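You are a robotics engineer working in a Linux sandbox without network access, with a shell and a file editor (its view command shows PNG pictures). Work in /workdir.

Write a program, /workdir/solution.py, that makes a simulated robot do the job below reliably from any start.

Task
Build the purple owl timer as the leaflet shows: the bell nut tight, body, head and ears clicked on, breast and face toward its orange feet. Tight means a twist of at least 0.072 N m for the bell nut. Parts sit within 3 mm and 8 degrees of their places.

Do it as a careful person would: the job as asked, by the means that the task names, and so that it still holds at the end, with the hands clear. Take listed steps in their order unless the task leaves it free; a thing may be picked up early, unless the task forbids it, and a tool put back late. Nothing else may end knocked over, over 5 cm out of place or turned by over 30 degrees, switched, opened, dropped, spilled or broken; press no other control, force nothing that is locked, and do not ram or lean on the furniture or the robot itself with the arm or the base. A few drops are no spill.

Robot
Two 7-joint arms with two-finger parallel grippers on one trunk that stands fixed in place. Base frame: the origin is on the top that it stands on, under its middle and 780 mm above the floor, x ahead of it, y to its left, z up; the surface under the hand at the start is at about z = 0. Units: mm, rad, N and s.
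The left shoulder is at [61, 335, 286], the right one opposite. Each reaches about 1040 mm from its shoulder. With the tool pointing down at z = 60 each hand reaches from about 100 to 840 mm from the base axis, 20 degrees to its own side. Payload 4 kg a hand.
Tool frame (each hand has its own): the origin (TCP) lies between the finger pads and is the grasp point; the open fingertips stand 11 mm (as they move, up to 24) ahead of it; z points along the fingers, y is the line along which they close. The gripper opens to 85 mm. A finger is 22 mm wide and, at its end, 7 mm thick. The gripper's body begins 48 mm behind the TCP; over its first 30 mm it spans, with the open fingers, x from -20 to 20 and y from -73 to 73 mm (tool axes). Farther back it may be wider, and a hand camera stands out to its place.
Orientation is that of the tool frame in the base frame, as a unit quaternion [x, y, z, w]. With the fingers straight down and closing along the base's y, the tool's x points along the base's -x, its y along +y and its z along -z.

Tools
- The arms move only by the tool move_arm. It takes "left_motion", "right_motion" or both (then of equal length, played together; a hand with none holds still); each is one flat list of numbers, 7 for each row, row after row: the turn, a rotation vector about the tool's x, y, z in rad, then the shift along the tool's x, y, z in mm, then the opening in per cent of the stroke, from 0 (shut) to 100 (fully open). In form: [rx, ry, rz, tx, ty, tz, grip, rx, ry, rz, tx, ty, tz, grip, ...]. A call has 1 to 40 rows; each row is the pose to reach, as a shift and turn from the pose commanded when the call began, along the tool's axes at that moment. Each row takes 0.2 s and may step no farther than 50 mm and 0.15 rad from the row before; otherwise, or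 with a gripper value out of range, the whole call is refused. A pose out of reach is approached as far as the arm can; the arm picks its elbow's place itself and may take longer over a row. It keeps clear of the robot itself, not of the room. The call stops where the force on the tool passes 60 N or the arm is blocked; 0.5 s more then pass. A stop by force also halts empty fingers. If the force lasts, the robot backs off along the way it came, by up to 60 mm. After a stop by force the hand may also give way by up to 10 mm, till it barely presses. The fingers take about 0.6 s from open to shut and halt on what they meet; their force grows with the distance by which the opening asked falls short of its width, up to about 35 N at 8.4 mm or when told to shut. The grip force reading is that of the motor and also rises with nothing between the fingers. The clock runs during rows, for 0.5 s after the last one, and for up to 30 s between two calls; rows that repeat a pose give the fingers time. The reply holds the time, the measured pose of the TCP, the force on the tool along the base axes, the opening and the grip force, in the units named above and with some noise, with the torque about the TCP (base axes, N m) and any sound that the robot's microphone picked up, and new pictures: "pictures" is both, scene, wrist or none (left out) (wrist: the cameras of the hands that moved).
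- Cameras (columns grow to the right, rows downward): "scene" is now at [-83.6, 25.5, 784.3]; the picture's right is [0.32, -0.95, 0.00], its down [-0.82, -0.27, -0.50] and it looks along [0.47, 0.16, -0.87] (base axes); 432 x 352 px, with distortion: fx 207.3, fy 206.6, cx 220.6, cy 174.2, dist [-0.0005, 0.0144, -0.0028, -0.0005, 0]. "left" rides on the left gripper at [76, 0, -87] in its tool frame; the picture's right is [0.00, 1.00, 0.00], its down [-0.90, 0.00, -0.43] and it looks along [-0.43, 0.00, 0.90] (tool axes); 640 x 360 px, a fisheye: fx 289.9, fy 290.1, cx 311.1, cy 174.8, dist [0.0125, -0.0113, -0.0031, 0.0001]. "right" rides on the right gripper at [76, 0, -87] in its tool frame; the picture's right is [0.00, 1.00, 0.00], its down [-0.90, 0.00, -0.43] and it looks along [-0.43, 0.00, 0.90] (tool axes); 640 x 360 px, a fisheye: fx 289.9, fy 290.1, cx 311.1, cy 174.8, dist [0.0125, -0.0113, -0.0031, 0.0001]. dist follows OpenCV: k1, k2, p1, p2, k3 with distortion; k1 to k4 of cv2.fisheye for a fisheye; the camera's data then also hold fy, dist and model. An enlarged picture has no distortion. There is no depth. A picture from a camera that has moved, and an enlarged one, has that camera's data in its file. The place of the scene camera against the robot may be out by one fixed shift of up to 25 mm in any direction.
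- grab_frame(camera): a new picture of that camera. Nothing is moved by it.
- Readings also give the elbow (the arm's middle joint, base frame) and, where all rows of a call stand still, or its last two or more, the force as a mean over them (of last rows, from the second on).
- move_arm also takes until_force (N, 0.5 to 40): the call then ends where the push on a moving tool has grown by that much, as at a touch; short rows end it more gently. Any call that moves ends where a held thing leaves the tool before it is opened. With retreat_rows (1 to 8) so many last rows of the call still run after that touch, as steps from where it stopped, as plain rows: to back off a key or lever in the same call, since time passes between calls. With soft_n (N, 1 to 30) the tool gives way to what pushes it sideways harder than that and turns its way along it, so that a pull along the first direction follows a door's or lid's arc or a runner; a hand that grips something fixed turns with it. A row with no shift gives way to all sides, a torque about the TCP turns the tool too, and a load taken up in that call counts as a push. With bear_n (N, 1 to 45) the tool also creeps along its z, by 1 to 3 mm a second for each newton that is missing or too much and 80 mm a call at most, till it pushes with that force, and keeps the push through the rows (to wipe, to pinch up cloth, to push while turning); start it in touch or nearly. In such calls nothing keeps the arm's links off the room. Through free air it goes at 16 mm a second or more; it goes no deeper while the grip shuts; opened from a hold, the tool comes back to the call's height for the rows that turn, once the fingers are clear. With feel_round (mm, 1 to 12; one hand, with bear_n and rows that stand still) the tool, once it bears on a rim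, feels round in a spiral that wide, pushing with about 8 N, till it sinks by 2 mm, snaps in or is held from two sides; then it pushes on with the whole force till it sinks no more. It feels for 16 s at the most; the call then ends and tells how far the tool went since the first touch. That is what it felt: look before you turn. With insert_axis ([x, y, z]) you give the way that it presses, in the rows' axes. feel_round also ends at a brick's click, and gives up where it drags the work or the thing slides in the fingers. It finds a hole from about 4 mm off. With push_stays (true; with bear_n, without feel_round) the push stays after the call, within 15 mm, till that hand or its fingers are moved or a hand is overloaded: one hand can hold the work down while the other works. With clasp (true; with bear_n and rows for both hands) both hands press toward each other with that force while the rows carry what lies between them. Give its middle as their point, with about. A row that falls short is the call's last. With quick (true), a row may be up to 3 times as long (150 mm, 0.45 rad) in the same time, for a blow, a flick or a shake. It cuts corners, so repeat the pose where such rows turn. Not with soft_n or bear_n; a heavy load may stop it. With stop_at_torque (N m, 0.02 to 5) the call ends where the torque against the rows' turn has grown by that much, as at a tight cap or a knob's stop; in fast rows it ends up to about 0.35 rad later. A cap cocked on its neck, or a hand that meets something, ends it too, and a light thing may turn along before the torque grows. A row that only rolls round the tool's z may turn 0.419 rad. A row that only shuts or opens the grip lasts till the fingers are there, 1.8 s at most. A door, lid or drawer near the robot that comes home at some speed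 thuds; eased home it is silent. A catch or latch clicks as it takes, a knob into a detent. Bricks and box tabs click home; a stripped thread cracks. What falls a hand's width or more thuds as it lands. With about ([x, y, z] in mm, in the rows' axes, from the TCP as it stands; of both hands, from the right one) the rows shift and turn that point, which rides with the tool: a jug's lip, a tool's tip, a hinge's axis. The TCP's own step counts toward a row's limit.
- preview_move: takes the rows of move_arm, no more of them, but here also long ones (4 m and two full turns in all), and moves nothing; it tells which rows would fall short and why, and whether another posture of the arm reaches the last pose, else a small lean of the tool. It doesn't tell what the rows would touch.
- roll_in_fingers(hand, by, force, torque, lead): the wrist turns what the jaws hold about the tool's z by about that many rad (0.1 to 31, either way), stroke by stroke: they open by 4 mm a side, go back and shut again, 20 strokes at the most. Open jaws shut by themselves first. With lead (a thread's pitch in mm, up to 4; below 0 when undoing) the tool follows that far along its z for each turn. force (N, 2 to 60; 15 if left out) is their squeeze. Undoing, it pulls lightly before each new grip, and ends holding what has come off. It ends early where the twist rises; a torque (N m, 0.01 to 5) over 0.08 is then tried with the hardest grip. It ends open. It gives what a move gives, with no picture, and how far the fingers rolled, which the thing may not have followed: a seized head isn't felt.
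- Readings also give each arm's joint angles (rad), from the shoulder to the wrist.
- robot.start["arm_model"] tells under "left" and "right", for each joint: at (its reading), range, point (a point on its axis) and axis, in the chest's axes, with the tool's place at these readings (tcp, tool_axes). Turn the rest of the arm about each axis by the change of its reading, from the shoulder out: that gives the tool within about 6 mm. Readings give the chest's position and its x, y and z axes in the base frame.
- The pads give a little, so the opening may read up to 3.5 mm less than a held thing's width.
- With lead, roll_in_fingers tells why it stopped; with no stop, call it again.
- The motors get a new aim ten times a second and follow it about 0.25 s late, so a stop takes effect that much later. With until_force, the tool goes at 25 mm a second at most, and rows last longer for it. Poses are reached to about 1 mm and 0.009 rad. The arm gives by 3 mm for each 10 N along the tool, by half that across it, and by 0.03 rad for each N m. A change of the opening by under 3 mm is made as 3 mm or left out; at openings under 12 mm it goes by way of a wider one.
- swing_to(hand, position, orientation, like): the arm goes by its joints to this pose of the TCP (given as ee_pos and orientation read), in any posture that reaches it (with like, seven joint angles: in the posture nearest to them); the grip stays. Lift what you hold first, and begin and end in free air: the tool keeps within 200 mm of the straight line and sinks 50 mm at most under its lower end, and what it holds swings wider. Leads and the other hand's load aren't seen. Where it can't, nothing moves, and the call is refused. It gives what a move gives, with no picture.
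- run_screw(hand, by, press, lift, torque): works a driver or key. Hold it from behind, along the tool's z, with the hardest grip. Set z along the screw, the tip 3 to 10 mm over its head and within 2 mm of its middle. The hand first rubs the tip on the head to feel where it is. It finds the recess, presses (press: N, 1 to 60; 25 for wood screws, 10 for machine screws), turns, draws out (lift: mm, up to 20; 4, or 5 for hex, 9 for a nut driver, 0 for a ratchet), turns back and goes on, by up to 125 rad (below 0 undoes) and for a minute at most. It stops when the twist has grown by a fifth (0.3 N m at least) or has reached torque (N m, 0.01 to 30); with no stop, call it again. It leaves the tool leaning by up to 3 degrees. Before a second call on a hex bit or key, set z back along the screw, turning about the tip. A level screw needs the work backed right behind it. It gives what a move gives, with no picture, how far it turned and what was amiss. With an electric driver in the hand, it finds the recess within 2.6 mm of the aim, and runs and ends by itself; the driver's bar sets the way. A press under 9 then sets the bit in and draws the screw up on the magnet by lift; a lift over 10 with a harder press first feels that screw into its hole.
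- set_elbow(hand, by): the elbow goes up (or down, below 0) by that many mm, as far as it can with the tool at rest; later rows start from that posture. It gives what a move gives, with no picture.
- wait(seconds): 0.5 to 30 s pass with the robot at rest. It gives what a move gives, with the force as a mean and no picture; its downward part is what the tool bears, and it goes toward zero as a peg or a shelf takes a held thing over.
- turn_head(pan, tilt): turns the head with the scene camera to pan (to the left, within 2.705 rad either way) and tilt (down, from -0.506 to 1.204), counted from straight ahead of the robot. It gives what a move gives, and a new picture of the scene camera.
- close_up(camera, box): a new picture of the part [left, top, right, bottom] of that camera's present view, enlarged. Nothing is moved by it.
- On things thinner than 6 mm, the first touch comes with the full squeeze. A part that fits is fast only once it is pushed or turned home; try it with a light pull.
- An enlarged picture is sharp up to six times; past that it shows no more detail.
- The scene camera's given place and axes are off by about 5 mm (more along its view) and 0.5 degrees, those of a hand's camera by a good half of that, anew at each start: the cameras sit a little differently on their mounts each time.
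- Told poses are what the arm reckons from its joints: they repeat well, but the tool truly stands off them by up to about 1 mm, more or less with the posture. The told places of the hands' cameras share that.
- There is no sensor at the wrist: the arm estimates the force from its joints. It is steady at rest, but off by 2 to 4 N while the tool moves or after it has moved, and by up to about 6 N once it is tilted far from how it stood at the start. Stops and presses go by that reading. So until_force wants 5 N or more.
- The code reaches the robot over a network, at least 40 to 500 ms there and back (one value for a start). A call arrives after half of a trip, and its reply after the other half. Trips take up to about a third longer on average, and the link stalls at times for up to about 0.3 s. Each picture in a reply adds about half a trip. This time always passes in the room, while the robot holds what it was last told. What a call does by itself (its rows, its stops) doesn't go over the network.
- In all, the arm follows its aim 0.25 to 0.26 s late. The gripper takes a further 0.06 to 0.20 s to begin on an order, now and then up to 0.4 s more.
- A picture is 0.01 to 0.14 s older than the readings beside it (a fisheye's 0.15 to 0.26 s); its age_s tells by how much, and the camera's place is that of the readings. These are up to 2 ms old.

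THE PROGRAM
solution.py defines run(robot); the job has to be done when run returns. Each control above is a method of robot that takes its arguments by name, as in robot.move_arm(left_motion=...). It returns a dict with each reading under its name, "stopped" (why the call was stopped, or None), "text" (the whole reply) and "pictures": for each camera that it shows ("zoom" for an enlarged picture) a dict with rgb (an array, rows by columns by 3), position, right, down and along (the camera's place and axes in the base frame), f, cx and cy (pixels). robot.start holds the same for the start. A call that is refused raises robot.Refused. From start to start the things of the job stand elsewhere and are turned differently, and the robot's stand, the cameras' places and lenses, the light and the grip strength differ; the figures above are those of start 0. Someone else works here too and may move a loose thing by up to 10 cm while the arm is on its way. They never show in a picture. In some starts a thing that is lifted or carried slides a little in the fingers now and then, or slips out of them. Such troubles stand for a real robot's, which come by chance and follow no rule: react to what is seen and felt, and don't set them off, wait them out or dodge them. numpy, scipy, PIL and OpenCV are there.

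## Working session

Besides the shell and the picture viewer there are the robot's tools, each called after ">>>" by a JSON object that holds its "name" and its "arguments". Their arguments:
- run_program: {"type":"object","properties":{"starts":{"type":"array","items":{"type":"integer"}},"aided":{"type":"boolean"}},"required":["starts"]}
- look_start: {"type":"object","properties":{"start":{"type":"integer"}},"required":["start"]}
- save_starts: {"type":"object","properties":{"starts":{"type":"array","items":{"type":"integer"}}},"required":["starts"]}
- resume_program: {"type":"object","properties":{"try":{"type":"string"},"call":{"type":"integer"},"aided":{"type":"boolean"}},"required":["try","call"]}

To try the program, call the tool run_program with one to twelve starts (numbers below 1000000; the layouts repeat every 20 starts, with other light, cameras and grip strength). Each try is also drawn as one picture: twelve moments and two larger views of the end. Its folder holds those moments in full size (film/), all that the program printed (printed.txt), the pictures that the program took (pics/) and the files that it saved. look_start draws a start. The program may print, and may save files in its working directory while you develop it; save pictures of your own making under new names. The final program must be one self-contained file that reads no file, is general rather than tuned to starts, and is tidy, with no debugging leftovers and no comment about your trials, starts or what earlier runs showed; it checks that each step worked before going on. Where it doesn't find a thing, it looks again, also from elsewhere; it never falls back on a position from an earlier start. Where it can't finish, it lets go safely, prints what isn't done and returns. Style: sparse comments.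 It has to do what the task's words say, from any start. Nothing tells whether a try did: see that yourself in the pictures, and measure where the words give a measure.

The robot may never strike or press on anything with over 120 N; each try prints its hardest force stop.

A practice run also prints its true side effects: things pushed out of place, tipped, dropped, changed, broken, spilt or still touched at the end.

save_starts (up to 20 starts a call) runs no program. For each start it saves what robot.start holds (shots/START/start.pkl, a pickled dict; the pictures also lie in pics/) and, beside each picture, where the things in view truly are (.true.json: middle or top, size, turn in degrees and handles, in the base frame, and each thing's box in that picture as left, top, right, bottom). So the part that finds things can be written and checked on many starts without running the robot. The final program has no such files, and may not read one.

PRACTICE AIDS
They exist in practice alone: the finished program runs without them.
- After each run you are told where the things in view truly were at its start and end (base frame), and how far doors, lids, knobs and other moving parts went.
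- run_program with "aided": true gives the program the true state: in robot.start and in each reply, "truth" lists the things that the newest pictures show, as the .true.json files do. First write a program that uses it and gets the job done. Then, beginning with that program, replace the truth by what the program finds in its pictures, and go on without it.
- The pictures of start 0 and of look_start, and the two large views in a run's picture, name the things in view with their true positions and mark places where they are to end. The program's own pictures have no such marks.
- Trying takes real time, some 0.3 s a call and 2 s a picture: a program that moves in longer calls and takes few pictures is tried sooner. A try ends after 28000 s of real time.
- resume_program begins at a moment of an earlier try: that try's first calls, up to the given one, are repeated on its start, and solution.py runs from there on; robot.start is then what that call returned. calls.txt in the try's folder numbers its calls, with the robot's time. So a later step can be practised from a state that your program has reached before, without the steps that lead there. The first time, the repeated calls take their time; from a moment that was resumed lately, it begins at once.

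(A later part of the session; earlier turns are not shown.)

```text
truly, parts that move: salt spout flap turns from 0 (shut) to 55 (open) degrees: -0 at the start, -0 to -0 on the way, -0 at the end; pepper mill head turns from 0 (shut) to 360 (open) degrees: 0 at the start, 0 to 0 on the way, 0 at the end
  266 move_arm t=610.7 l [272.8, 130.4, 61.7] F [-0.8, 0.9, -0.3] w 14.0 
ear in hand [-0.83 -0.15  1.79] [-0.  -1.4  0. ] 0.43 same 0.24 SLID?
    268 move_arm t=613.3 l [273.6, 129.9, 89.3] F [-1.0, 0.0, -0.3] w 14.0 
    269 move_arm t=615.6 l [273.3, 130.2, 73.4] F [-1.0, 0.2, -0.2] w 14.0 
    270 move_arm t=617.1 l [273.3, 130.3, 73.4] F [-0.9, 0.3, -0.2] w 18.9 
    271 move_arm t=618.4 l [273.7, 130.3, 96.0] F [0.7, 0.0, -0.5] w 18.9 
ear plan 2.0 left [273.1  130.18  75.33  -3.14   0.  ] [273.1  130.18  75.33  -3.14   0.  ] 0
    273 move_arm t=622.2 l [273.5, 130.2, 115.9] F [0.5, -0.9, 0.5] w 28.1 
ear seen [279.1 130.3  49.5] -0.0 0.18
trouble: the ear is not where it was
    275 move_arm t=624.3 l [273.2, 130.1, 116.0] F [0.6, 0.1, 0.9] w 34.0 
    276 move_arm t=625.8 l [273.5, 129.7, 230.3] F [-1.7, 0.3, -0.1] w 85.1 
    277 move_arm t=627.0 l [273.5, 129.7, 230.2] F [-1.7, 0.3, 0.0] w 85.1 
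TRUE [{'name': 'ear tuft', 'centre': [272.0, 130.0, 46.0], 'size': [14.0, 13.0, 20.0], 'yaw': -90.0, 'tilt': 0, 'foot_top_z': [36.0, 56.0]}]
ear plan 2.0 left [272.   130.    61.84  -3.14   0.  ] [273.1  130.18  75.33  -3.14   0.  ] 0
    279 move_arm t=631.7 l [271.8, 129.9, 102.2] F [-0.3, 0.4, -0.7] w 27.6 
ear seen [273.4 130.4  36. ] -0.0 0.56
    281 move_arm t=633.2 l [273.9, 130.1, 87.9] F [-0.9, 0.4, -1.3] w 27.6 
    282 move_arm t=635.3 l [273.4, 130.7, 62.1] F [1.0, -0.5, 0.4] w 27.6 
    283 move_arm t=637.0 l [273.5, 130.6, 62.2] F [1.0, -0.6, 0.4] w 14.0 
ear in hand [-0.98 -0.14  2.26] [ 0.  -1.2 -0. ] 0.45 same 0.2 SLID?
    285 move_arm t=639.5 l [272.6, 130.5, 88.9] F [0.1, -0.6, -0.1] w 14.0 
    286 move_arm t=641.8 l [273.3, 130.1, 72.9] F [-0.6, 0.1, 0.6] w 14.0 
    287 move_arm t=643.3 l [273.4, 130.1, 72.9] F [-0.6, 0.2, 0.7] w 18.9 
    288 move_arm t=644.6 l [273.3, 129.9, 95.5] F [0.1, 1.4, 0.8] w 18.9 
ear plan 2.0 left [273.1  130.18  75.33  -3.14   0.  ] [273.1  130.18  75.33  -3.14   0.  ] 0
    290 move_arm t=648.5 l [272.8, 129.5, 115.5] F [-0.7, 0.6, 0.9] w 27.6 
ear seen [279.1 129.5  49.5] -0.0 0.19
trouble: the ear is not where it was
    292 move_arm t=650.5 l [272.9, 129.5, 115.6] F [-0.8, 0.6, 0.9] w 33.6 
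    293 move_arm t=652.2 l [273.4, 130.1, 229.6] F [-0.2, 0.6, -0.6] w 85.1 
    294 move_arm t=653.3 l [273.3, 130.1, 229.6] F [-0.2, 0.5, -0.6] w 85.1 
TRUE [{'name': 'ear tuft', 'centre': [272.0, 130.0, 46.0], 'size': [14.0, 13.0, 20.0], 'yaw': -89.0, 'tilt': 0, 'foot_top_z': [36.0, 56.0]}]
TROUBLE gave up

start 14: the program ran to its end; ended at 401 s after 153 calls; force stops 0; side effects: none; picture: runs/013_start14/film.png
truly, at the start (base frame, mm): gold gear middle [245.0, 322.0, 43.0], turned -90.0 degrees; white gear middle [245.0, 377.0, 43.0], turned -90.0 degrees; red gear middle [245.0, 432.0, 43.0], turned -90.0 degrees; spring barrel middle [255.0, 112.0, 43.0], turned -90.0 degrees; gear bridge middle [266.0, 26.0, 42.0], turned -90.0 degrees; timer bell middle [325.0, 347.0, 41.0], turned -90.0 degrees; owl wing middle [435.0, 7.0, 59.0], turned -90.0 degrees; owl wing middle [435.0, 67.0, 59.0], turned -90.0 degrees; bell nut middle [325.0, 427.0, 42.0], turned -90.0 degrees; owl body middle [425.0, 397.0, 66.0], turned -90.0 degrees; owl head middle [426.0, 276.0, 58.0], turned -90.0 degrees; ear tuft middle [355.0, 57.0, 46.0], turned -90.0 degrees; ear tuft middle [355.0, 5.0, 46.0], turned -90.0 degrees; salt spout flap middle [521.0, -121.0, 137.0], turned to -0.0 degrees (shut 0.0, open 55.0); timer base middle [389.0, 162.0, 66.0], turned -90.0 degrees; measuring jug middle [346.0, -134.0, 53.0], turned -65.0 degrees
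truly, at the end (base frame, mm): gold gear middle [410.0, 147.0, 64.0], turned -80.0 degrees; white gear middle [418.0, 164.0, 64.0], turned -61.0 degrees; red gear middle [412.0, 179.0, 64.0], turned -90.0 degrees; spring barrel middle [394.0, 163.0, 64.0], turned -85.0 degrees; gear bridge middle [405.0, 163.0, 77.0], turned -88.0 degrees; timer bell middle [394.0, 163.0, 81.0], turned -88.0 degrees; owl wing middle [435.0, 7.0, 59.0], turned -90.0 degrees; owl wing middle [435.0, 67.0, 59.0], turned -90.0 degrees; bell nut middle [394.0, 163.0, 91.0], turned -123.0 degrees; owl body middle [259.0, 114.0, 71.0], turned -51.0 degrees; owl head middle [430.0, 278.0, 58.0], turned -89.0 degrees; ear tuft middle [355.0, 57.0, 46.0], turned -90.0 degrees; ear tuft middle [355.0, 5.0, 46.0], turned -90.0 degrees; timer base middle [388.0, 162.0, 66.0], turned -89.0 degrees; maple block middle [345.0, 222.0, 23.0], turned -90.0 degrees; owl leaflet middle [617.0, 248.0, 133.0], turned -92.0 degrees
truly, parts that move: salt spout flap turns from 0 (shut) to 55 (open) degrees: -0 at the start, -0 to -0 on the way, -0 at the end; pepper mill head turns from 0 (shut) to 360 (open) degrees: 0 at the start, 0 to 0 on the way, 0 at the end
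.0] F [-0.6, -0.6, -1.0] w 22.4 
    129 move_arm t=372.2 l [395.3, 165.2, 147.0] F [0.4, -1.1, -0.7] w 70.0 
base seen [396.5 164.   36. ] 6.9 0.48
bell nut sits [0.23 0.52 2.66] [-0.   0.1  0. ] 0.68
body plan 3.0 left [425.   397.   108.23  -3.25   0.  ] [396.47 164.02 124.23  -3.13   0.  ] 0
    132 move_arm t=376.1 l [424.8, 397.1, 138.4] F [-0.1, -1.8, -0.6] w 70.0 
body seen [426.7 397.8  36. ] 0.0 0.53
    134 move_arm t=378.1 l [426.9, 397.8, 124.2] F [-0.3, -1.8, -0.2] w 67.2 
    135 move_arm t=379.7 l [426.6, 397.7, 108.1] F [0.1, -0.8, -0.8] w 67.2 
    136 move_arm t=381.1 l [426.8, 397.8, 108.5] F [0.4, -0.6, -0.9] w 54.0 
body in hand [-2.89 -0.53  1.25] [-0.   2.5  0.2] 0.43 same 0.36 
    138 move_arm t=383.1 l [409.5, 348.3, 167.7] F [1.1, 0.1, 0.1] w 0.0 {'stopped': 'stopped in row 5 (left hand): the held thing left the tool; the commanded pose is now the measured one'}
trouble: the left arm fell short of [349. 163. 189.]
    139 move_arm t=384.6 l [409.6, 348.1, 167.9] F [1.4, 0.2, 0.0] w 30.0 
    140 move_arm t=386.3 l [409.0, 347.8, 229.2] F [0.0, -1.1, 0.4] w 85.2 
    141 move_arm t=387.3 l [410.2, 348.0, 229.4] F [-0.1, -0.6, 0.1] w 85.2 
TRUE [{'name': 'owl body', 'centre': [425.0, 394.0, 66.0], 'size': [102.0, 79.0, 60.0], 'yaw': -90.0, 'tilt': 0, 'foot_top_z': [36.0, 96.0]}]
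body plan 3.0 left [425.   394.   108.23  -3.25   0.  ] [396.47 164.02 124.23  -3.13   0.  ] 0
    143 move_arm t=390.2 l [424.9, 394.3, 138.5] F [1.6, -1.3, 0.5] w 68.4 
body seen [426.2 394.6  36. ] 0.0 0.53
    145 move_arm t=391.4 l [426.4, 394.6, 124.4] F [0.9, -1.2, 0.2] w 68.4 
    146 move_arm t=393.0 l [425.6, 394.6, 108.7] F [0.8, -1.1, -0.1] w 68.4 
    147 move_arm t=394.4 l [425.9, 394.7, 109.1] F [0.2, -1.0, 0.0] w 54.0 
body in hand [-1.29 -0.5   0.99] [-0.   1.   0.2] 0.43 same 0.44 
    149 move_arm t=397.4 l [363.1, 204.5, 185.1] F [1.2, -0.9, -0.5] w 0.0 {'stopped': 'stopped in row 9 (left hand): the held thing left the tool; the commanded pose is now the measured one'}
trouble: the left arm fell short of [349. 163. 189.]
    150 move_arm t=399.0 l [363.2, 204.7, 185.0] F [1.1, -0.8, -0.6] w 30.0 
    151 move_arm t=400.2 l [362.4, 204.8, 231.0] F [0.5, -0.7, -1.5] w 85.2 
    152 move_arm t=401.1 l [362.5, 204.8, 230.7] F [0.4, -0.6, -1.7] w 85.2 
TRUE [{'name': 'owl body', 'centre': [259.0, 114.0, 71.0], 'size': [102.0, 79.0, 60.0], 'yaw': -51.0, 'tilt': 109, 'foot_top_z': [2.0, 140.0]}]
LOST OR TIPPED: skipping
TROUBLE lost or tipped

start 19: the program ran to its end; ended at 680 s after 283 calls; force stops 0; side effects: none; picture: runs/013_start19/film.png
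truly, at the start (base frame, mm): gold gear middle [195.0, 272.0, 43.0], turned -90.0 degrees; white gear middle [195.0, 327.0, 43.0], turned -90.0 degrees; red gear middle [195.0, 382.0, 43.0], turned -90.0 degrees; spring barrel middle [205.0, 62.0, 43.0], turned -90.0 degrees; gear bridge middle [216.0, -23.0, 42.0], turned -90.0 degrees; timer bell middle [275.0, 297.0, 41.0], turned -90.0 degrees; owl wing middle [385.0, -43.0, 59.0], turned -90.0 degrees; owl wing middle [385.0, 17.0, 59.0], turned -90.0 degrees; bell nut middle [275.0, 377.0, 42.0], turned -90.0 degrees; owl body middle [375.0, 347.0, 66.0], turned -90.0 degrees; owl head middle [376.0, 226.0, 58.0], turned -90.0 degrees; ear tuft middle [305.0, 7.0, 46.0], turned -90.0 degrees; ear tuft middle [305.0, -45.0, 46.0], turned -90.0 degrees; salt spout flap middle [471.0, -171.0, 137.0], turned to -0.0 degrees (shut 0.0, open 55.0); salt canister middle [486.0, -168.0, 68.0], turned -43.0 degrees; timer base middle [339.0, 112.0, 66.0], turned -90.0 degrees
truly, at the end (base frame, mm): owl wing middle [384.0, 64.0, 49.0], turned -92.0 degrees; owl wing middle [377.0, 153.0, 39.0], turned -154.0 degrees; owl body middle [343.0, 113.0, 82.0], turned -91.0 degrees; owl head middle [339.0, 113.0, 128.0], turned -94.0 degrees; ear tuft middle [344.0, 126.0, 154.0], turned -93.0 degrees; ear tuft middle [279.0, 193.0, 46.0], turned -90.0 degrees; timer base middle [337.0, 112.0, 66.0], turned -88.0 degrees; maple block middle [295.0, 172.0, 23.0], turned -90.0 degrees; salt spout flap middle [471.0, -171.0, 137.0], turned to -0.0 degrees (shut 0.0, open 55.0); pepper mill head middle [508.0, -440.0, 160.0], turned to 0.0 degrees (shut 0.0, open 360.0); owl leaflet middle [560.0, 160.0, 133.0], turned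 -91.0 degrees; tub lid middle [406.0, -244.0, 52.0], turned -104.0 degrees; measuring jug middle [296.0, -184.0, 53.0], turned -65.0 degrees; small glass bowl middle [333.0, -319.0, 21.0], turned -90.0 degrees; butter wrapper middle [330.0, -411.0, 31.0], its own corners [[318.0, -390.0, 30.0], [309.0, -423.0, 31.0], [341.0, -432.0, 31.0], [350.0, -399.0, 30.0]], 100% lying open; cream cheese tub middle [406.0, -244.0, 26.0], turned -104.0 degrees
truly, parts that move: salt spout flap turns from 0 (shut) to 55 (open) degrees: -0 at the start, -0 to -0 on the way, -0 at the end; pepper mill head turns from 0 (shut) to 360 (open) degrees: 0 at the start, 0 to 0 on the way, 0 at the end
rm t=634.3 l [283.7, 193.0, 62.2] F [-0.8, -1.2, 0.5] w 14.1 
ear in hand [-3.07  0.16  5.7 ] [-0.  -1.2 -0. ] 0.52 same 0.21 SLID?
    257 move_arm t=637.0 l [282.1, 192.6, 89.7] F [-1.2, -2.3, 0.7] w 14.1 
    258 move_arm t=639.5 l [282.1, 193.6, 73.8] F [-0.2, -0.9, 1.4] w 14.1 
    259 move_arm t=641.1 l [282.3, 193.5, 73.9] F [-0.2, -0.9, 1.4] w 18.8 
    260 move_arm t=642.6 l [282.1, 192.8, 96.7] F [-0.3, -1.1, 1.5] w 18.8 
ear plan 2.0 left [282.09 192.58  75.81  -3.14   0.  ] [282.09 192.58  75.81  -3.14   0.  ] 0
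    262 move_arm t=646.5 l [281.4, 193.0, 116.6] F [0.8, -2.0, 0.7] w 27.9 
ear seen [287.5 193.5  50. ] -0.0 0.19
trouble: the ear is not where it was
    264 move_arm t=648.9 l [281.5, 193.0, 116.7] F [0.7, -2.0, 0.7] w 34.0 
    265 move_arm t=650.5 l [282.3, 192.9, 230.5] F [-0.8, -1.9, -0.7] w 85.1 
    266 move_arm t=651.8 l [282.3, 192.9, 230.3] F [-0.7, -1.9, -0.9] w 85.1 
TRUE [{'name': 'ear tuft', 'centre': [279.0, 193.0, 46.0], 'size': [14.0, 13.0, 20.0], 'yaw': -90.0, 'tilt': 0, 'foot_top_z': [36.0, 56.0]}]
ear plan 2.6 left [279.   193.    61.84  -3.14   0.  ] [282.09 192.58  75.81  -3.14   0.  ] 0
    268 move_arm t=656.5 l [278.6, 193.3, 102.5] F [-0.6, -1.5, 0.3] w 27.6 
ear seen [281.9 193.6  36. ] -0.0 0.46
    270 move_arm t=658.3 l [282.3, 194.0, 88.2] F [0.1, -1.3, 0.8] w 27.6 
    271 move_arm t=660.5 l [281.7, 194.2, 62.0] F [-0.4, -0.8, 0.6] w 27.6 
    272 move_arm t=662.2 l [281.8, 194.2, 62.0] F [-0.4, -0.8, 0.6] w 14.1 
ear in hand [-3.12  0.13  6.17] [-0.  -1.1  0. ] 0.51 same 0.15 SLID?
    274 move_arm t=664.9 l [282.1, 192.8, 89.6] F [0.4, -1.1, 0.7] w 14.1 
    275 move_arm t=667.3 l [282.2, 193.2, 73.9] F [-0.9, -1.3, -0.2] w 14.1 
    276 move_arm t=669.0 l [282.3, 193.1, 74.0] F [-0.8, -1.3, -0.2] w 18.8 
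    277 move_arm t=670.4 l [282.1, 193.0, 96.4] F [1.2, -1.0, -0.3] w 18.8 
ear plan 2.0 left [282.09 192.58  75.81  -3.14   0.  ] [282.09 192.58  75.81  -3.14   0.  ] 0
    279 move_arm t=674.3 l [281.9, 192.8, 116.3] F [0.2, -1.3, 0.4] w 27.9 
ear seen [288.3 192.   50. ] -0.0 0.21
trouble: the ear is not where it was
    281 move_arm t=676.6 l [281.9, 192.8, 116.5] F [0.2, -1.3, 0.4] w 34.0 
    282 move_arm t=678.2 l [282.4, 193.0, 230.0] F [0.1, -2.0, -0.1] w 85.1 
    283 move_arm t=679.6 l [282.2, 193.0, 230.1] F [-0.2, -2.0, 0.4] w 85.1 
TRUE [{'name': 'ear tuft', 'centre': [279.0, 193.0, 46.0], 'size': [14.0, 13.0, 20.0], 'yaw': -90.0, 'tilt': 0, 'foot_top_z': [36.0, 56.0]}]
TROUBLE gave up
```

```bash
cd /workdir; ls; ls src dev; wc -l src/*.py dev/*.py; cat src/a_core.py
```

```text
dev
pics
runs
shots
solution.py
src
start0
tab.py
dev:
build.sh
cal0.py
cal1.py
debug.py
fing.py
fix006.pkl
g1.py
g2.py
geo.py
lib0.py
log.sh
mont.py
mount.py
t1.py
t2.py
v0.py

src:
a_core.py
b_view.py
c_hand.py
d_parts.py
f_job.py
  264 src/a_core.py
  131 src/b_view.py
  145 src/c_hand.py
   48 src/d_parts.py
  241 src/f_job.py
   51 dev/cal0.py
   30 dev/cal1.py
  100 dev/debug.py
   39 dev/fing.py
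   22 dev/g1.py
   82 dev/g2.py
   91 dev/geo.py
   78 dev/lib0.py
   12 dev/mont.py
   16 dev/mount.py
   27 dev/t1.py
   18 dev/t2.py
   36 dev/v0.py
 1431 total
"""Builds the purple owl timer. Units are mm and rad; poses are 4 x 4 matrices."""
import functools
import itertools

import cv2
import numpy as np
from scipy import ndimage
from scipy.spatial.transform import Rotation

X, Y, Z = np.eye(3)
norm = np.linalg.norm


class Trouble(Exception):
    pass


def pose(p=(0, 0, 0), turn=(0, 0, 0)):
    T = np.eye(4)
    T[:3, :3] = Rotation.from_rotvec(np.array(turn, float)).as_matrix()
    T[:3, 3] = p
    return T


def inv(T):
    out = np.eye(4)
    out[:3, :3] = T[:3, :3].T
    out[:3, 3] = -T[:3, :3].T @ T[:3, 3]
    return out


def apply(T, points):
    return np.asarray(points, float) @ T[:3, :3].T + T[:3, 3]


def turn_of(T):
    return Rotation.from_matrix(T[:3, :3]).as_rotvec()


def yaw_of(T):
    return np.arctan2(-T[0, 1], T[1, 1])


def lean_of(T):
    return np.arccos(np.clip(T[2, 2], -1, 1))


def wrap(a):
    return (a + np.pi) % (2 * np.pi) - np.pi


def raised(T, height):
    return pose(height * Z) @ T


def unit(v):
    return v / (norm(v, axis=-1, keepdims=True) + 1e-12)


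# ---------------------------------------------------------------- shapes

class Shape:
    """A part's edges and solids in its own frame: z up from its foot, x toward the owl's back."""

    def __init__(self):
        self.points, self.tangents, self.lathes, self.prisms = [], [], [], []

    def ring(self, centre, r, axis=Z):
        a = np.linspace(0, 2 * np.pi, int(np.clip(5 * r, 20, 90)), endpoint=False)[:, None]
        u = unit(np.cross(axis, X if axis[2] else Z))
        v = np.cross(axis, u)
        self.points.append(centre + r * (np.cos(a) * u + np.sin(a) * v))
        self.tangents.append(np.cos(a) * v - np.sin(a) * u)
        return self

    def line(self, *corners):
        for a, b in itertools.pairwise(np.array(corners, float)):
            n = int(max(2, norm(b - a) / 1.5))
            self.points.append(a + (np.arange(n)[:, None] + 1) / (n + 1) * (b - a))
            self.tangents.append(np.tile(unit(b - a), (n, 1)))
        return self

    def lathe(self, profile, rings=(), outlines=(), at=(0, 0, 0)):
        profile, at = np.array(profile, float), np.array(at, float)
        self.lathes.append((profile, outlines, at))
        for i in rings:
            self.ring(at + profile[i, 1] * Z, profile[i, 0])
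        return self

    def prism(self, corners, y0, y1):
        """A convex solid: anticlockwise (x, z) corners, drawn out along y."""
        c = np.array(corners, float)
        d = unit(np.roll(c, -1, 0) - c)
        normals = np.vstack([np.c_[d[:, 1], 0 * d[:, 0], -d[:, 0]], Y, -Y])
        offsets = np.r_[d[:, 1] * c[:, 0] - d[:, 0] * c[:, 1], max(y0, y1), -min(y0, y1)]
        self.prisms.append((normals, offsets))
        return self

    def box(self, x0, x1, y0, y1, z0, z1):
        return self.prism([(x0, z0), (x1, z0), (x1, z1), (x0, z1)], y0, y1)

    def cloud(self):
        """Points spread over the surface."""
        points = list(self.points)
        for profile, _, at in self.lathes:
            for a, b in itertools.pairwise(profile):
                for r, z in np.linspace(a, b, 2 + int(norm(b - a) / 4)):
                    turns = np.linspace(0, 2 * np.pi, 8 + int(1.5 * r), endpoint=False)
                    points.append(at + np.c_[r * np.cos(turns), r * np.sin(turns), z + 0 * turns])
        return np.concatenate(points)

    def hides(self, points, eye):
        ray = unit(eye - points)
        hidden = np.zeros(len(points), bool)
        for profile, _, at in self.lathes:
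            q = (points - at)[:, None] + ray[:, None] * np.r_[0.5, 1:12, 12:170:2.5][:, None]
            r, z = np.hypot(q[..., 0], q[..., 1]), q[..., 2]
            near = (r < profile[:, 0].max()) & (z > profile[:, 1].min()) & (z < profile[:, 1].max())
            r, z, inside = r[near], z[near], np.zeros(near.sum(), bool)
            for (r0, z0), (r1, z1) in zip(profile, np.roll(profile, -1, 0)):
                if z0 != z1:
                    inside ^= ((z0 > z) != (z1 > z)) & (r < r0 + (z - z0) * (r1 - r0) / (z1 - z0))
            hidden[np.nonzero(near)[0][inside]] = True
        for normals, offsets in self.prisms:
            rate = ray @ normals.T + 1e-12
            t = (offsets - 0.1 - points @ normals.T) / rate
            hidden |= np.where(rate < 0, t, 0.3).max(1) < np.where(rate > 0, t, 1e3).min(1)
        return hidden

    def edges(self, eye):
        points, tangents = list(self.points), list(self.tangents)
        for profile, outlines, at in self.lathes:
            for first, last in outlines:
                for p, t in outline(profile[first:last + 1], eye - at):
                    points.append(at + p)
                    tangents.append(t)
        points, tangents = np.concatenate(points), np.concatenate(tangents)
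        seen = ~self.hides(points, eye)
        return points[seen], tangents[seen]


def outline(profile, eye):
    """The two silhouette lines of a smooth surface of revolution."""
    r, z = profile.T
    middles = (z[1:] + z[:-1]) / 2
    heights = np.linspace(z[0], z[-1], 400)
    radii = np.interp(heights, z, r)
    slopes = np.interp(heights, middles, np.diff(r) / np.diff(z))
    cos = (radii + slopes * (eye[2] - heights)) / (np.hypot(eye[0], eye[1]) + 1e-9)
    ok = abs(cos) < 1
    if ok.sum() < 3:
        return
    for side in (1, -1):
        a = np.arctan2(eye[1], eye[0]) + side * np.arccos(cos[ok])
        points = np.c_[radii[ok] * np.cos(a), radii[ok] * np.sin(a), heights[ok]]
        steps = np.cross(np.diff(points, axis=0), unit(eye - points[1:]))
        pick = 1 + np.nonzero(np.diff(np.floor(np.cumsum(norm(steps, axis=1)) / 1.2 + 0.5)))[0]
        normals = np.c_[np.cos(a), np.sin(a), -slopes[ok]][pick]
        yield points[pick], unit(np.cross(normals, eye - points[pick]))


PINS = {"red": (18.7, 15.8), "white": (23.5, 0.0), "gold": (15.0, -16.9)}
PLATE, POST_TOP, PIN_TOP = 22.0, 60.0, 42.0


def base_shape():
    s = Shape().lathe([(0, 0), (38, 0), (38, 16), (34, 16), (34, 20.5), (32.5, PLATE), (3, PLATE),
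                       (3, 58.5), (2, POST_TOP), (0, POST_TOP)], [2, 3, 4, 5, 8], [(1, 2), (6, 7)])
    for x, y in PINS.values():
        s.ring(np.array([x, y, PLATE + 0.1]), 5.2)
        s.lathe([(0, PLATE), (1.8, PLATE), (1.8, 40), (0.8, PIN_TOP), (0, PIN_TOP)], [], [(1, 2)], (x, y, 0))
    for side in (1, -1):
        s.line((-39, 4.2 * side, 4), (-50, 4.2 * side, 4), (-50, 18 * side, 4))
    return s


def sleeve_shape(radius, height, bore, mouth, teeth=0):
    foot = [(teeth, 0), (teeth, 3.2), (radius, 3.2)] if teeth else [(radius, 0)]
    n = len(foot)
    profile = [(bore, 0), *foot, (radius, height - 0.6), (radius - 0.6, height), (mouth, height),
               (bore, height - mouth + bore)]
    return Shape().lathe(profile, [n, n + 1, n + 3, n + 4], [(n, n + 1)])


def bridge_shape():
    s = sleeve_shape(8.5, 12, 3.4, 4.65)
    for x, y in PINS.values():
        s.lathe([(2.5, 0), (5.5, 0), (5.5, 2.6), (5.1, 3), (3.6, 3), (2.5, 1.9)], [1, 2, 4, 5], [], (x, y, 0))
        along = unit(np.array([x, y, 0]))
        for side in (2.5, -2.5):
            edge = side * np.cross(Z, along) + 2.5 * Z
            s.line(edge + 9 * along, edge + (x, y, 0) - 5.5 * along)
    return s


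def bell_shape():
    return Shape().lathe([(3.35, 8.4), (19, 5), (19, 0), (21, 0), (21, 6), (17.3, 8.6), (12, 10), (3.35, 10)],
                         [3, 4, 6, 7], [(3, 4)])


def body_shape():
    s = Shape().lathe([(34.5, 0), (38.1, 0), (39.6, 10), (39.3, 20), (37.2, 31), (32.6, 42), (27, 51), (27, 60),
                       (23.4, 60), (21.1, 56.2), (21.1, 50)], [1, 7, 8, 9], [(1, 6), (6, 7)])
    for k in (1, -1):
        s.box(-8.9, 8.9, 39 * k, 50.8 * k, 13.2, 24.5)
        for z in (13.2, 24.5):
            s.line((-8.9, 39 * k, z), (-8.9, 50.8 * k, z), (8.9, 50.8 * k, z), (8.9, 39 * k, z))
        s.line(*[(x, y * k, 24.5) for x, y in ((-6.3, 41.1), (-6.3, 48.1), (6.3, 48.1), (6.3, 41.1), (-6.3, 41.1))])
        for x in (-8.9, 8.9):
            s.line((x, 50.8 * k, 13.2), (x, 50.8 * k, 24.5))
    return s


def head_shape():
    s = Shape().lathe([(0, 0), (20.5, 0), (20.5, 6), (25, 6), (27.5, 12), (28.1, 19), (28, 26), (26.6, 32),
                       (22.5, 38), (0, 38)], [8], [(3, 8)])
    for k in (1, -1):
        s.lathe([(0, 38), (3, 38), (3, 42), (2, 44), (0, 44)], [1, 3], [(1, 2)], (0, 13.5 * k, 0))
        for r in (11.1, 6.1):
            s.ring(np.array([-26.2, 11.95 * k, 21.8]), r, np.array([-0.913, 0.408 * k, 0]))
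    return s


def wing_shape():
    corners = [(-6, 10), (6, 10), (13, 20), (12, 32), (0, 46.4), (-12, 32), (-13, 20)]
    s = Shape().prism(corners, -3, 3)
    for y in (-3, 3):
        s.line(*[(x, y, z) for x, z in corners[1:] + corners[:1]])
    for x, z in corners[2:]:
        for dy in (-0.5, 0, 0.5):
            s.line((x, dy - 2.5, z), (x, dy + 2.5, z))
    return s


def ear_shape():
    return Shape().lathe([(0, 0), (6.9, 0), (6.9, 7.5), (6.1, 11), (4.1, 15), (1, 20), (0, 20)],
                         [1, 2, 5], [(1, 2), (2, 5)])


def fingertip(width):
    """How far the fingertips stand ahead of the TCP at this opening."""
    return np.sqrt(57.15 ** 2 - (width / 2 - 5.7) ** 2) - 32.8


def finger_boxes(width):
    """(half x, y from, y to, z from, z to) for the finger on the tool's +y side."""
    y, z = width / 2, fingertip(width)
    return [(11, y, y + 6.7, z - 37.5, z), (11, y + 6.7, y + 15, z - 30, z - 12),
            (14, y + 6.7, y + 22, z - 42, z - 30), (19.5, y + 0.5, y + 33, z - 80, z - 39)]


def finger_shape(width):
    s, tip = Shape(), fingertip(width)
    for k in (1, -1):
        for x, y0, y1, z0, z1 in finger_boxes(width):
            s.box(-x, x, k * y0, k * y1, z0, z1)
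        y = width / 2 + 0.05
        for out in (1.53, 6.6):
            s.line((10.85, k * (y + out), tip - 4), (10.85, k * (y + out), tip - 34))
        s.line((6, k * y, tip), (-6, k * y, tip)).line((-10.85, k * y, tip - 4), (-10.85, k * y, tip - 21))
        for x, back in ((10.85, 37.25), (9.58, 1.27)) * 3:
            s.line((x, k * (y + 1.5), tip - back), (x, k * (y + 6.5), tip - back))
    return s
```

```bash
cd /workdir; cat src/b_view.py src/d_parts.py
```

```text
# ---------------------------------------------------------------- fitting shapes to pictures

def camera_of(picture):
    T = pose(picture["position"])
    T[:3, :3] = Rotation.from_matrix(np.c_[picture["right"], picture["down"], picture["along"]]).as_matrix()
    return T


class View:
    """An undistorted picture with its camera's pose and the things that may block the sight."""

    def __init__(self, picture, camera, tool, width):
        self.rgb, self.f = picture["rgb"], picture["f"]
        self.centre = np.array([picture["cx"], picture["cy"]])
        self.camera, self.tool, self.width = camera, tool, width
        self.blockers = [(finger_shape(width), tool)]
        logs = np.log(cv2.GaussianBlur(self.rgb.astype(np.float32), (0, 0), 0.9) + 15)
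        self.tones = np.dstack([0.6 * logs.mean(2), logs[..., 0] - logs[..., 1], logs[..., 1] - logs[..., 2]])
        self.tensors = {}

    def project(self, points):
        q = (points - self.camera[:3, 3]) @ self.camera[:3, :3]
        return self.centre + self.f * q[..., :2] / np.maximum(q[..., 2:], 1)

    def inside(self, uv):
        return ((uv > 3) & (uv < np.array(self.rgb.shape[1::-1]) - 4)).all(-1)

    def scale(self, T):
        return self.f / norm(T[:3, 3] - self.camera[:3, 3])

    def blocked(self, points):
        hidden = ~self.inside(self.project(points))
        for shape, T in self.blockers:
            hidden |= shape.hides(apply(inv(T), points), apply(inv(T), self.camera[:3, 3]))
        return hidden

    def edges(self, shape, T):
        points, tangents = shape.edges(apply(inv(T), self.camera[:3, 3]))
        seen = ~self.blocked(apply(T, points))
        return points[seen], tangents[seen]

    def draw(self, poses, points, tangents):
        """Pixels and pixel normals of edge samples, for one pose or a stack of them."""
        turn = np.swapaxes(poses[..., :3, :3], -1, -2)
        world = points @ turn + poses[..., None, :3, 3]
        uv = self.project(world)
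        return uv, unit(self.project(world + 0.05 * tangents @ turn) - uv)[..., ::-1] * (1, -1)

    def support(self, uv, normals, blur):
        """0 to 1 for each sample: how clearly the picture has an edge there that runs the same way."""
        blur = round(float(np.clip(blur, 0.8, 6)), 1)
        if blur not in self.tensors:
            smooth = cv2.GaussianBlur(self.tones, (0, 0), blur)
            gx, gy = (cv2.Sobel(smooth, -1, *d) * (blur + 0.5) / 8 for d in ((1, 0), (0, 1)))
            self.tensors[blur] = np.dstack([(gx * gx).sum(2), 2 * (gx * gy).sum(2), (gy * gy).sum(2)])
        ok = self.inside(uv)
        u, v = np.moveaxis(np.rint(uv * ok[..., None]).astype(int), -1, 0)
        xx, xy, yy = np.moveaxis(self.tensors[blur][v, u], -1, 0)
        across = abs(xx * normals[..., 0] ** 2 + xy * normals[..., 0] * normals[..., 1] + yy * normals[..., 1] ** 2)
        across, along = np.sqrt(across), np.sqrt(abs(xx + yy - across))
        return ok * np.maximum(across - 1.5 * along, 0) / (across + 0.02)

    def offsets(self, uv, normals, reach):
        """Distance along each normal to the best edge within reach, and its weight."""
        steps = np.arange(-reach - 1.5, reach + 1.51, 0.5)
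        q = (uv[:, None] + steps[:, None] * normals[:, None]).astype(np.float32)
        line = cv2.remap(self.tones, q[..., 0], q[..., 1], cv2.INTER_LINEAR, borderMode=cv2.BORDER_REPLICATE)
        slope, steps = norm(line[:, 4:] - line[:, :-4], axis=2), steps[2:-2]
        k = np.clip(np.argmax(slope * np.exp(-0.5 * (steps / reach) ** 2), 1), 1, len(steps) - 2)
        a, b, c = (slope[np.arange(len(k)), k + i] for i in (-1, 0, 1))
        shift = np.clip(0.5 * (a - c) / np.minimum(a - 2 * b + c, -1e-6), -1, 1)
        return steps[k] + 0.5 * shift, np.minimum(b / 0.12, 1) * ((b >= a) & (b >= c))


def nudged(frame, twists, T):
    """T moved by twists (shift, turn) that are given in frame."""
    twists = np.asarray(twists, float)
    moves = np.zeros(twists.shape[:-1] + (4, 4))
    moves[..., :3, :3] = Rotation.from_rotvec(twists[..., 3:]).as_matrix()
    moves[..., :3, 3], moves[..., 3, 3] = twists[..., :3], 1
    return frame @ moves @ inv(frame) @ T


def refine(view, samples, T, frame, spread, start, reaches):
    twist, free = np.array(start, float), np.nonzero(spread)[0]
    prior = np.diag(1 / np.asarray(spread, float)[free] ** 2)
    for reach in reaches:
        trials = twist + np.vstack([np.zeros(6), 1e-4 * np.eye(6)[free]])
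        uv, normals = view.draw(nudged(frame, trials, T), *samples)
        jacobian = ((uv[1:] - uv[0]) * normals[0]).sum(2).T / 1e-4
        offsets, weights = view.offsets(uv[0], normals[0], reach)
        step = np.zeros(len(free))
        for _ in range(5):
            w = weights / (1 + ((offsets - jacobian @ step) / (0.35 * reach)) ** 2)
            step = np.linalg.solve(jacobian.T * w @ jacobian + prior, jacobian.T * w @ offsets - prior @ twist[free])
        twist[free] += step
    return nudged(frame, twist, T)


def match(view, shape, T, blur=1.0):
    samples = view.edges(shape, T)
    return view.support(*view.draw(T, *samples), blur).mean() if len(samples[0]) >= 15 else 0.0


def fit(view, shape, T, span, spread, frame=None, step=0.5, tries=3):
    """Searches +-span around T, then refines; both are twists in frame. Returns the pose and its match."""
    frame = T if frame is None else frame
    samples = view.edges(shape, T)
    if len(samples[0]) < 15:
        return T, 0.0
    size = max(norm(apply(inv(frame) @ T, samples[0]), axis=1).mean(), 5)
    steps = np.r_[[step] * 3, [step / size] * 3]
    grid = np.array(list(itertools.product(*[d * np.arange(-int(s / d), int(s / d) + 1) for s, d in zip(span, steps)])))
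    few = [a[::1 + len(a) // 160] for a in samples]
    blur = 0.45 * step * view.scale(T)
    scores = np.concatenate([view.support(*view.draw(nudged(frame, part, T), *few), blur).mean(1)
                             for part in np.array_split(grid, 1 + len(grid) // 1500)])
    best = T, 0.0
    for _ in range(tries):
        if scores.max() <= 0:
            break
        start = grid[np.argmax(scores)]
        scores[(abs(grid - start) < 2.5 * steps).all(1)] = 0
        samples = view.edges(shape, nudged(frame, start, T))
        if len(samples[0]) >= 15:
            reach = float(np.clip(round(2.5 * blur), 3, 8))
            found = refine(view, samples, T, frame, spread, start, (reach, reach, 3, 2, 2))
            best = max(best, (found, match(view, shape, found)), key=lambda b: b[1])
    return best


# ---------------------------------------------------------------- the parts

class Part:
    """width: across the grip; hold: how high the fingertips go; grips: the yaws it can be taken at, if it has a front."""

    def __init__(self, name, shape, parent=None, seat=(0, 0, 0), width=0.0, hold=0.0, grips=None, drops=(0,), push=0):
        self.name, self.shape, self.parent, self.seat = name, shape, parent, pose(seat)
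        self.width, self.hold, self.grips, self.drops, self.push = width, hold, grips, drops, push
        self.radius, self.height = norm(shape.cloud[:, :2], axis=1).max(), shape.cloud[:, 2].max()
        self.pose, self.fitted = None, parent is None

    @property
    def place(self):
        return self.parent.pose @ self.seat

    def spot(self, T, yaw, tilt):
        """Where the tool holds the part when that stands at T."""
        spot = np.r_[apply(T, (self.hold + 4 + 9 * np.sin(abs(tilt))) * Z), yaw, tilt]
        spot[:3] -= (fingertip(self.width) - 4) * tool_at(spot)[:3, 2]
        return spot


ANY_YAW = np.radians(np.arange(0, 360, 6))


def across(*degrees):
    return np.radians([half + d for half in (0, 180) for d in degrees])


def leaflet():
    """The base, then the other parts in the order in which they go on."""
    base = Part("base", base_shape(), grips=across(0))
    body = Part("body", body_shape(), base, (0, 0, 16), 54, 52, ANY_YAW, push=32)
    head = Part("head", head_shape(), body, (0, 0, 54), 56, 12, across(0), push=32)
    gears = [Part(f"{colour} gear", sleeve_shape(6, 13, 2.2, 3.15, teeth), base, (*PINS[colour], PLATE), 12, 4.5,
                  drops=(5, 10, 13)) for colour, teeth in (("white", 8.5), ("red", 7.5), ("gold", 9.5))]
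    return [
        base, *gears,
        Part("spring barrel", sleeve_shape(11, 13, 3.4, 4.3, 12.5), base, (0, 0, PLATE), 22, 6, drops=(9, 12)),
        Part("bridge", bridge_shape(), base, (0, 0, 35), 17, 4.5, across(-10, -5, 0, 5, 10)),
        Part("bell", bell_shape(), base, (0, 0, 39.6), 42, 1.3),
        Part("bell nut", sleeve_shape(8.8, 11, 3.2, 4.1), base, (0, 0, 49.6), 17.6, 2),
        body,
        *[Part("wing", wing_shape(), body, (0, y, 16), 6, 34, across(0)) for y in (44.6, -44.6)],
        head,
        *[Part("ear", ear_shape(), head, (0, y, 38), 13.8, 1.5, push=25) for y in (13.5, -13.5)]]
```

```bash
cd /workdir; cat src/c_hand.py
```

```text
# ---------------------------------------------------------------- the hands

DOWN = np.diag([-1.0, 1.0, -1.0, 1.0])
WRIST, NEAREST, FARTHEST = 310.0, 243.0, 735.0


def tool_at(spot):
    """The tool's pose for a spot: x, y, z, yaw, and tilt about the line along which the fingers close."""
    return pose(spot[:3], spot[3] * Z) @ DOWN @ pose(turn=spot[4] * Y)


def above(spot, height):
    return spot + (0, 0, height, 0, 0)


def clearance(tool, width, points):
    """The least distance, up to 8 mm, from the hand to these points."""
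    boxes = np.array(finger_boxes(width) + [(40, 0, 45, -140, -48), (100, 0, 25, -140, -65)])
    q = apply(inv(tool), points)
    q = q[q[:, 2] < 33]
    x, y, z = abs(q[:, :1]), abs(q[:, 1:2]), q[:, 2:]
    gaps = [x - boxes[:, 0], np.maximum(boxes[:, 1] - y, y - boxes[:, 2]), np.maximum(boxes[:, 3] - z, z - boxes[:, 4])]
    return np.sqrt(sum(np.maximum(g, 0) ** 2 for g in gaps).min(initial=64))


class Hand:
    def __init__(self, robot, side):
        self.robot, self.side, self.reply = robot, side, robot.start
        model = robot.start["arm_model"][side]
        self.shoulder = np.array(robot.start["chest position"]) + (*model["point"][0][:2], 0)
        self.roll_sense = np.sign(model["axis"][6][2])
        self.opening = min(self.width, 85)
        self.told = self.mount = self.lens = None
        self.resync()

    def reading(self, name):
        return np.array(self.reply[f"{self.side}_{name}"], float)

    @property
    def tool(self):
        return pose(self.reading("ee_pos"), Rotation.from_quat(self.reading("orientation")).as_rotvec())

    @property
    def width(self):
        return float(self.reading("width"))

    def easy_yaw(self, point):
        """The yaw that puts the last joint in the middle of its range."""
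        return np.arctan2(*(point[:2] - self.shoulder[:2])[::-1]) - np.pi

    def resync(self):
        self.aim = T = self.tool
        near = self.easy_yaw(T[:3, 3]) + self.roll_sense * self.reading("joint angles")[6]
        self.spot = np.r_[T[:3, 3], near + wrap(yaw_of(T) - near), np.arctan2(T[2, 0], -T[2, 2])]

    def strain(self, spot):
        """How near the arm comes to its limits at this spot: 0 at ease, 1 or more out of reach."""
        wrist = apply(tool_at(spot), -WRIST * Z)
        span = norm(wrist - self.shoulder)
        roll = abs(spot[3] - self.easy_yaw(wrist))
        return max(0, (NEAREST + 34 - span) / 30, (span - FARTHEST + 34) / 30, (roll - 1.9) / 0.8)

    def path(self, stops, pace, turn):
        path, last = [], self.spot
        for stop in stops:
            steps = max(norm(stop[:3] - last[:3]) / pace, norm(stop[3:] - last[3:]) / turn, 1)
            path += list(np.linspace(last, stop, int(np.ceil(steps)) + 1)[1:])
            last = stop
        return path

    def motion(self, path):
        rows, turn = [], np.zeros(3)
        for spot in path:
            step = inv(self.aim) @ tool_at(spot)
            short = turn_of(step)
            turn = min(short, short - 2 * np.pi * unit(short), key=lambda w: norm(w - turn))
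            rows += [*turn, *step[:3, 3], self.opening / 0.85]
        return {f"{self.side}_motion": [float(v) for v in rows]}

    def reaches(self, *stops):
        return "short" not in self.robot.preview_move(**self.motion(self.path(stops, 400, 0.8)[:40]))["text"]

    def move(self, *stops, opening=None, pace=45, rest=1, pictures="none", **options):
        """Goes straight from stop to stop. Returns whether it got to the last one."""
        if opening is not None:
            self.opening = min(opening, 85)
        path = self.path(stops or [self.spot], pace, 0.13)
        path += path[-1:] * rest
        while path:
            count = 40 if np.ptp([self.spot[3], *(spot[3] for spot in path)]) < 2.9 else 22
            part, path = path[:count], path[count:]
            self.reply = self.robot.move_arm(**self.motion(part), pictures=pictures, **options)
            if self.reply["stopped"]:
                trail = np.linspace([self.spot, *part[:-1]], part, 20).reshape(-1, 5)
                part = [trail[np.argmin(norm(trail[:, :3] - self.reading("ee_pos"), axis=1))]]
            self.spot, self.aim = part[-1], tool_at(part[-1])
            error = inv(self.aim) @ self.tool
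            astray = norm(error[:3, 3]) > 1.5 or norm(turn_of(error)) > 0.015
            if astray:
                self.resync()
            if self.reply["stopped"] or norm(error[:3, 3]) > 4:
                return False
        return True

    def go(self, *stops, **options):
        """A move through free air."""
        if not self.move(*stops, **options) and (self.reply["stopped"] or not self.move(stops[-1], **options)):
            raise Trouble(f"the {self.side} arm fell short of {stops[-1][:3].round()}")

    def lower(self, spot, force=8, pace=2.5):
        """Goes down to spot till something firm is in the way. Returns the height that is left."""
        for _ in range(4):
            height = self.spot[2]
            if self.move(spot, pace=pace, until_force=force) or self.spot[2] > height - 1 or self.spot[2] < spot[2] + 3:
                break
        return self.reading("ee_pos")[2] - spot[2]

    def shut(self):
        self.move(opening=0, rest=2)
        return self.width

    def calibrate(self):
        """Finds how the camera really sits on the hand, from where it shows the fingers."""
        self.move(opening=85, rest=2, pictures="wrist")
        self.lens = self.reply["pictures"][self.side]
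        self.told = self.mount = inv(self.tool) @ camera_of(self.lens)
        view, fingers = self.look(apply(self.tool, 5 * Z), 55), finger_shape(self.width)
        view.blockers, fingers.prisms = [], []
        seen, score = fit(view, fingers, view.tool, (8, 8, 0, 0, 0, 0), (4, 4, 4, 0.006, 0.006, 0.006),
                          frame=view.camera, step=0.7, tries=4)
        self.mount = inv(seen) @ view.camera
        return score

    def look(self, point, radius):
        """An enlarged view of the ball around point."""
        q = apply(inv(self.tool @ self.mount), point)
        half = np.clip(self.lens["f"] * radius / norm(q), 54, 175)
        middle = (self.lens["cx"], self.lens["cy"]) + self.lens["f"] * np.arctan2(norm(q[:2]), q[2]) * unit(q[:2])
        middle = np.clip(middle, half, np.array(self.lens["rgb"].shape[1::-1]) - half)
        box = [int(v) for v in (*(middle - half), *(middle + half))]
        picture = self.robot.close_up(camera=self.side, box=box)["pictures"]["zoom"]
        tool = camera_of(picture) @ inv(self.told)
        return View(picture, tool @ self.mount, tool, self.width)
```

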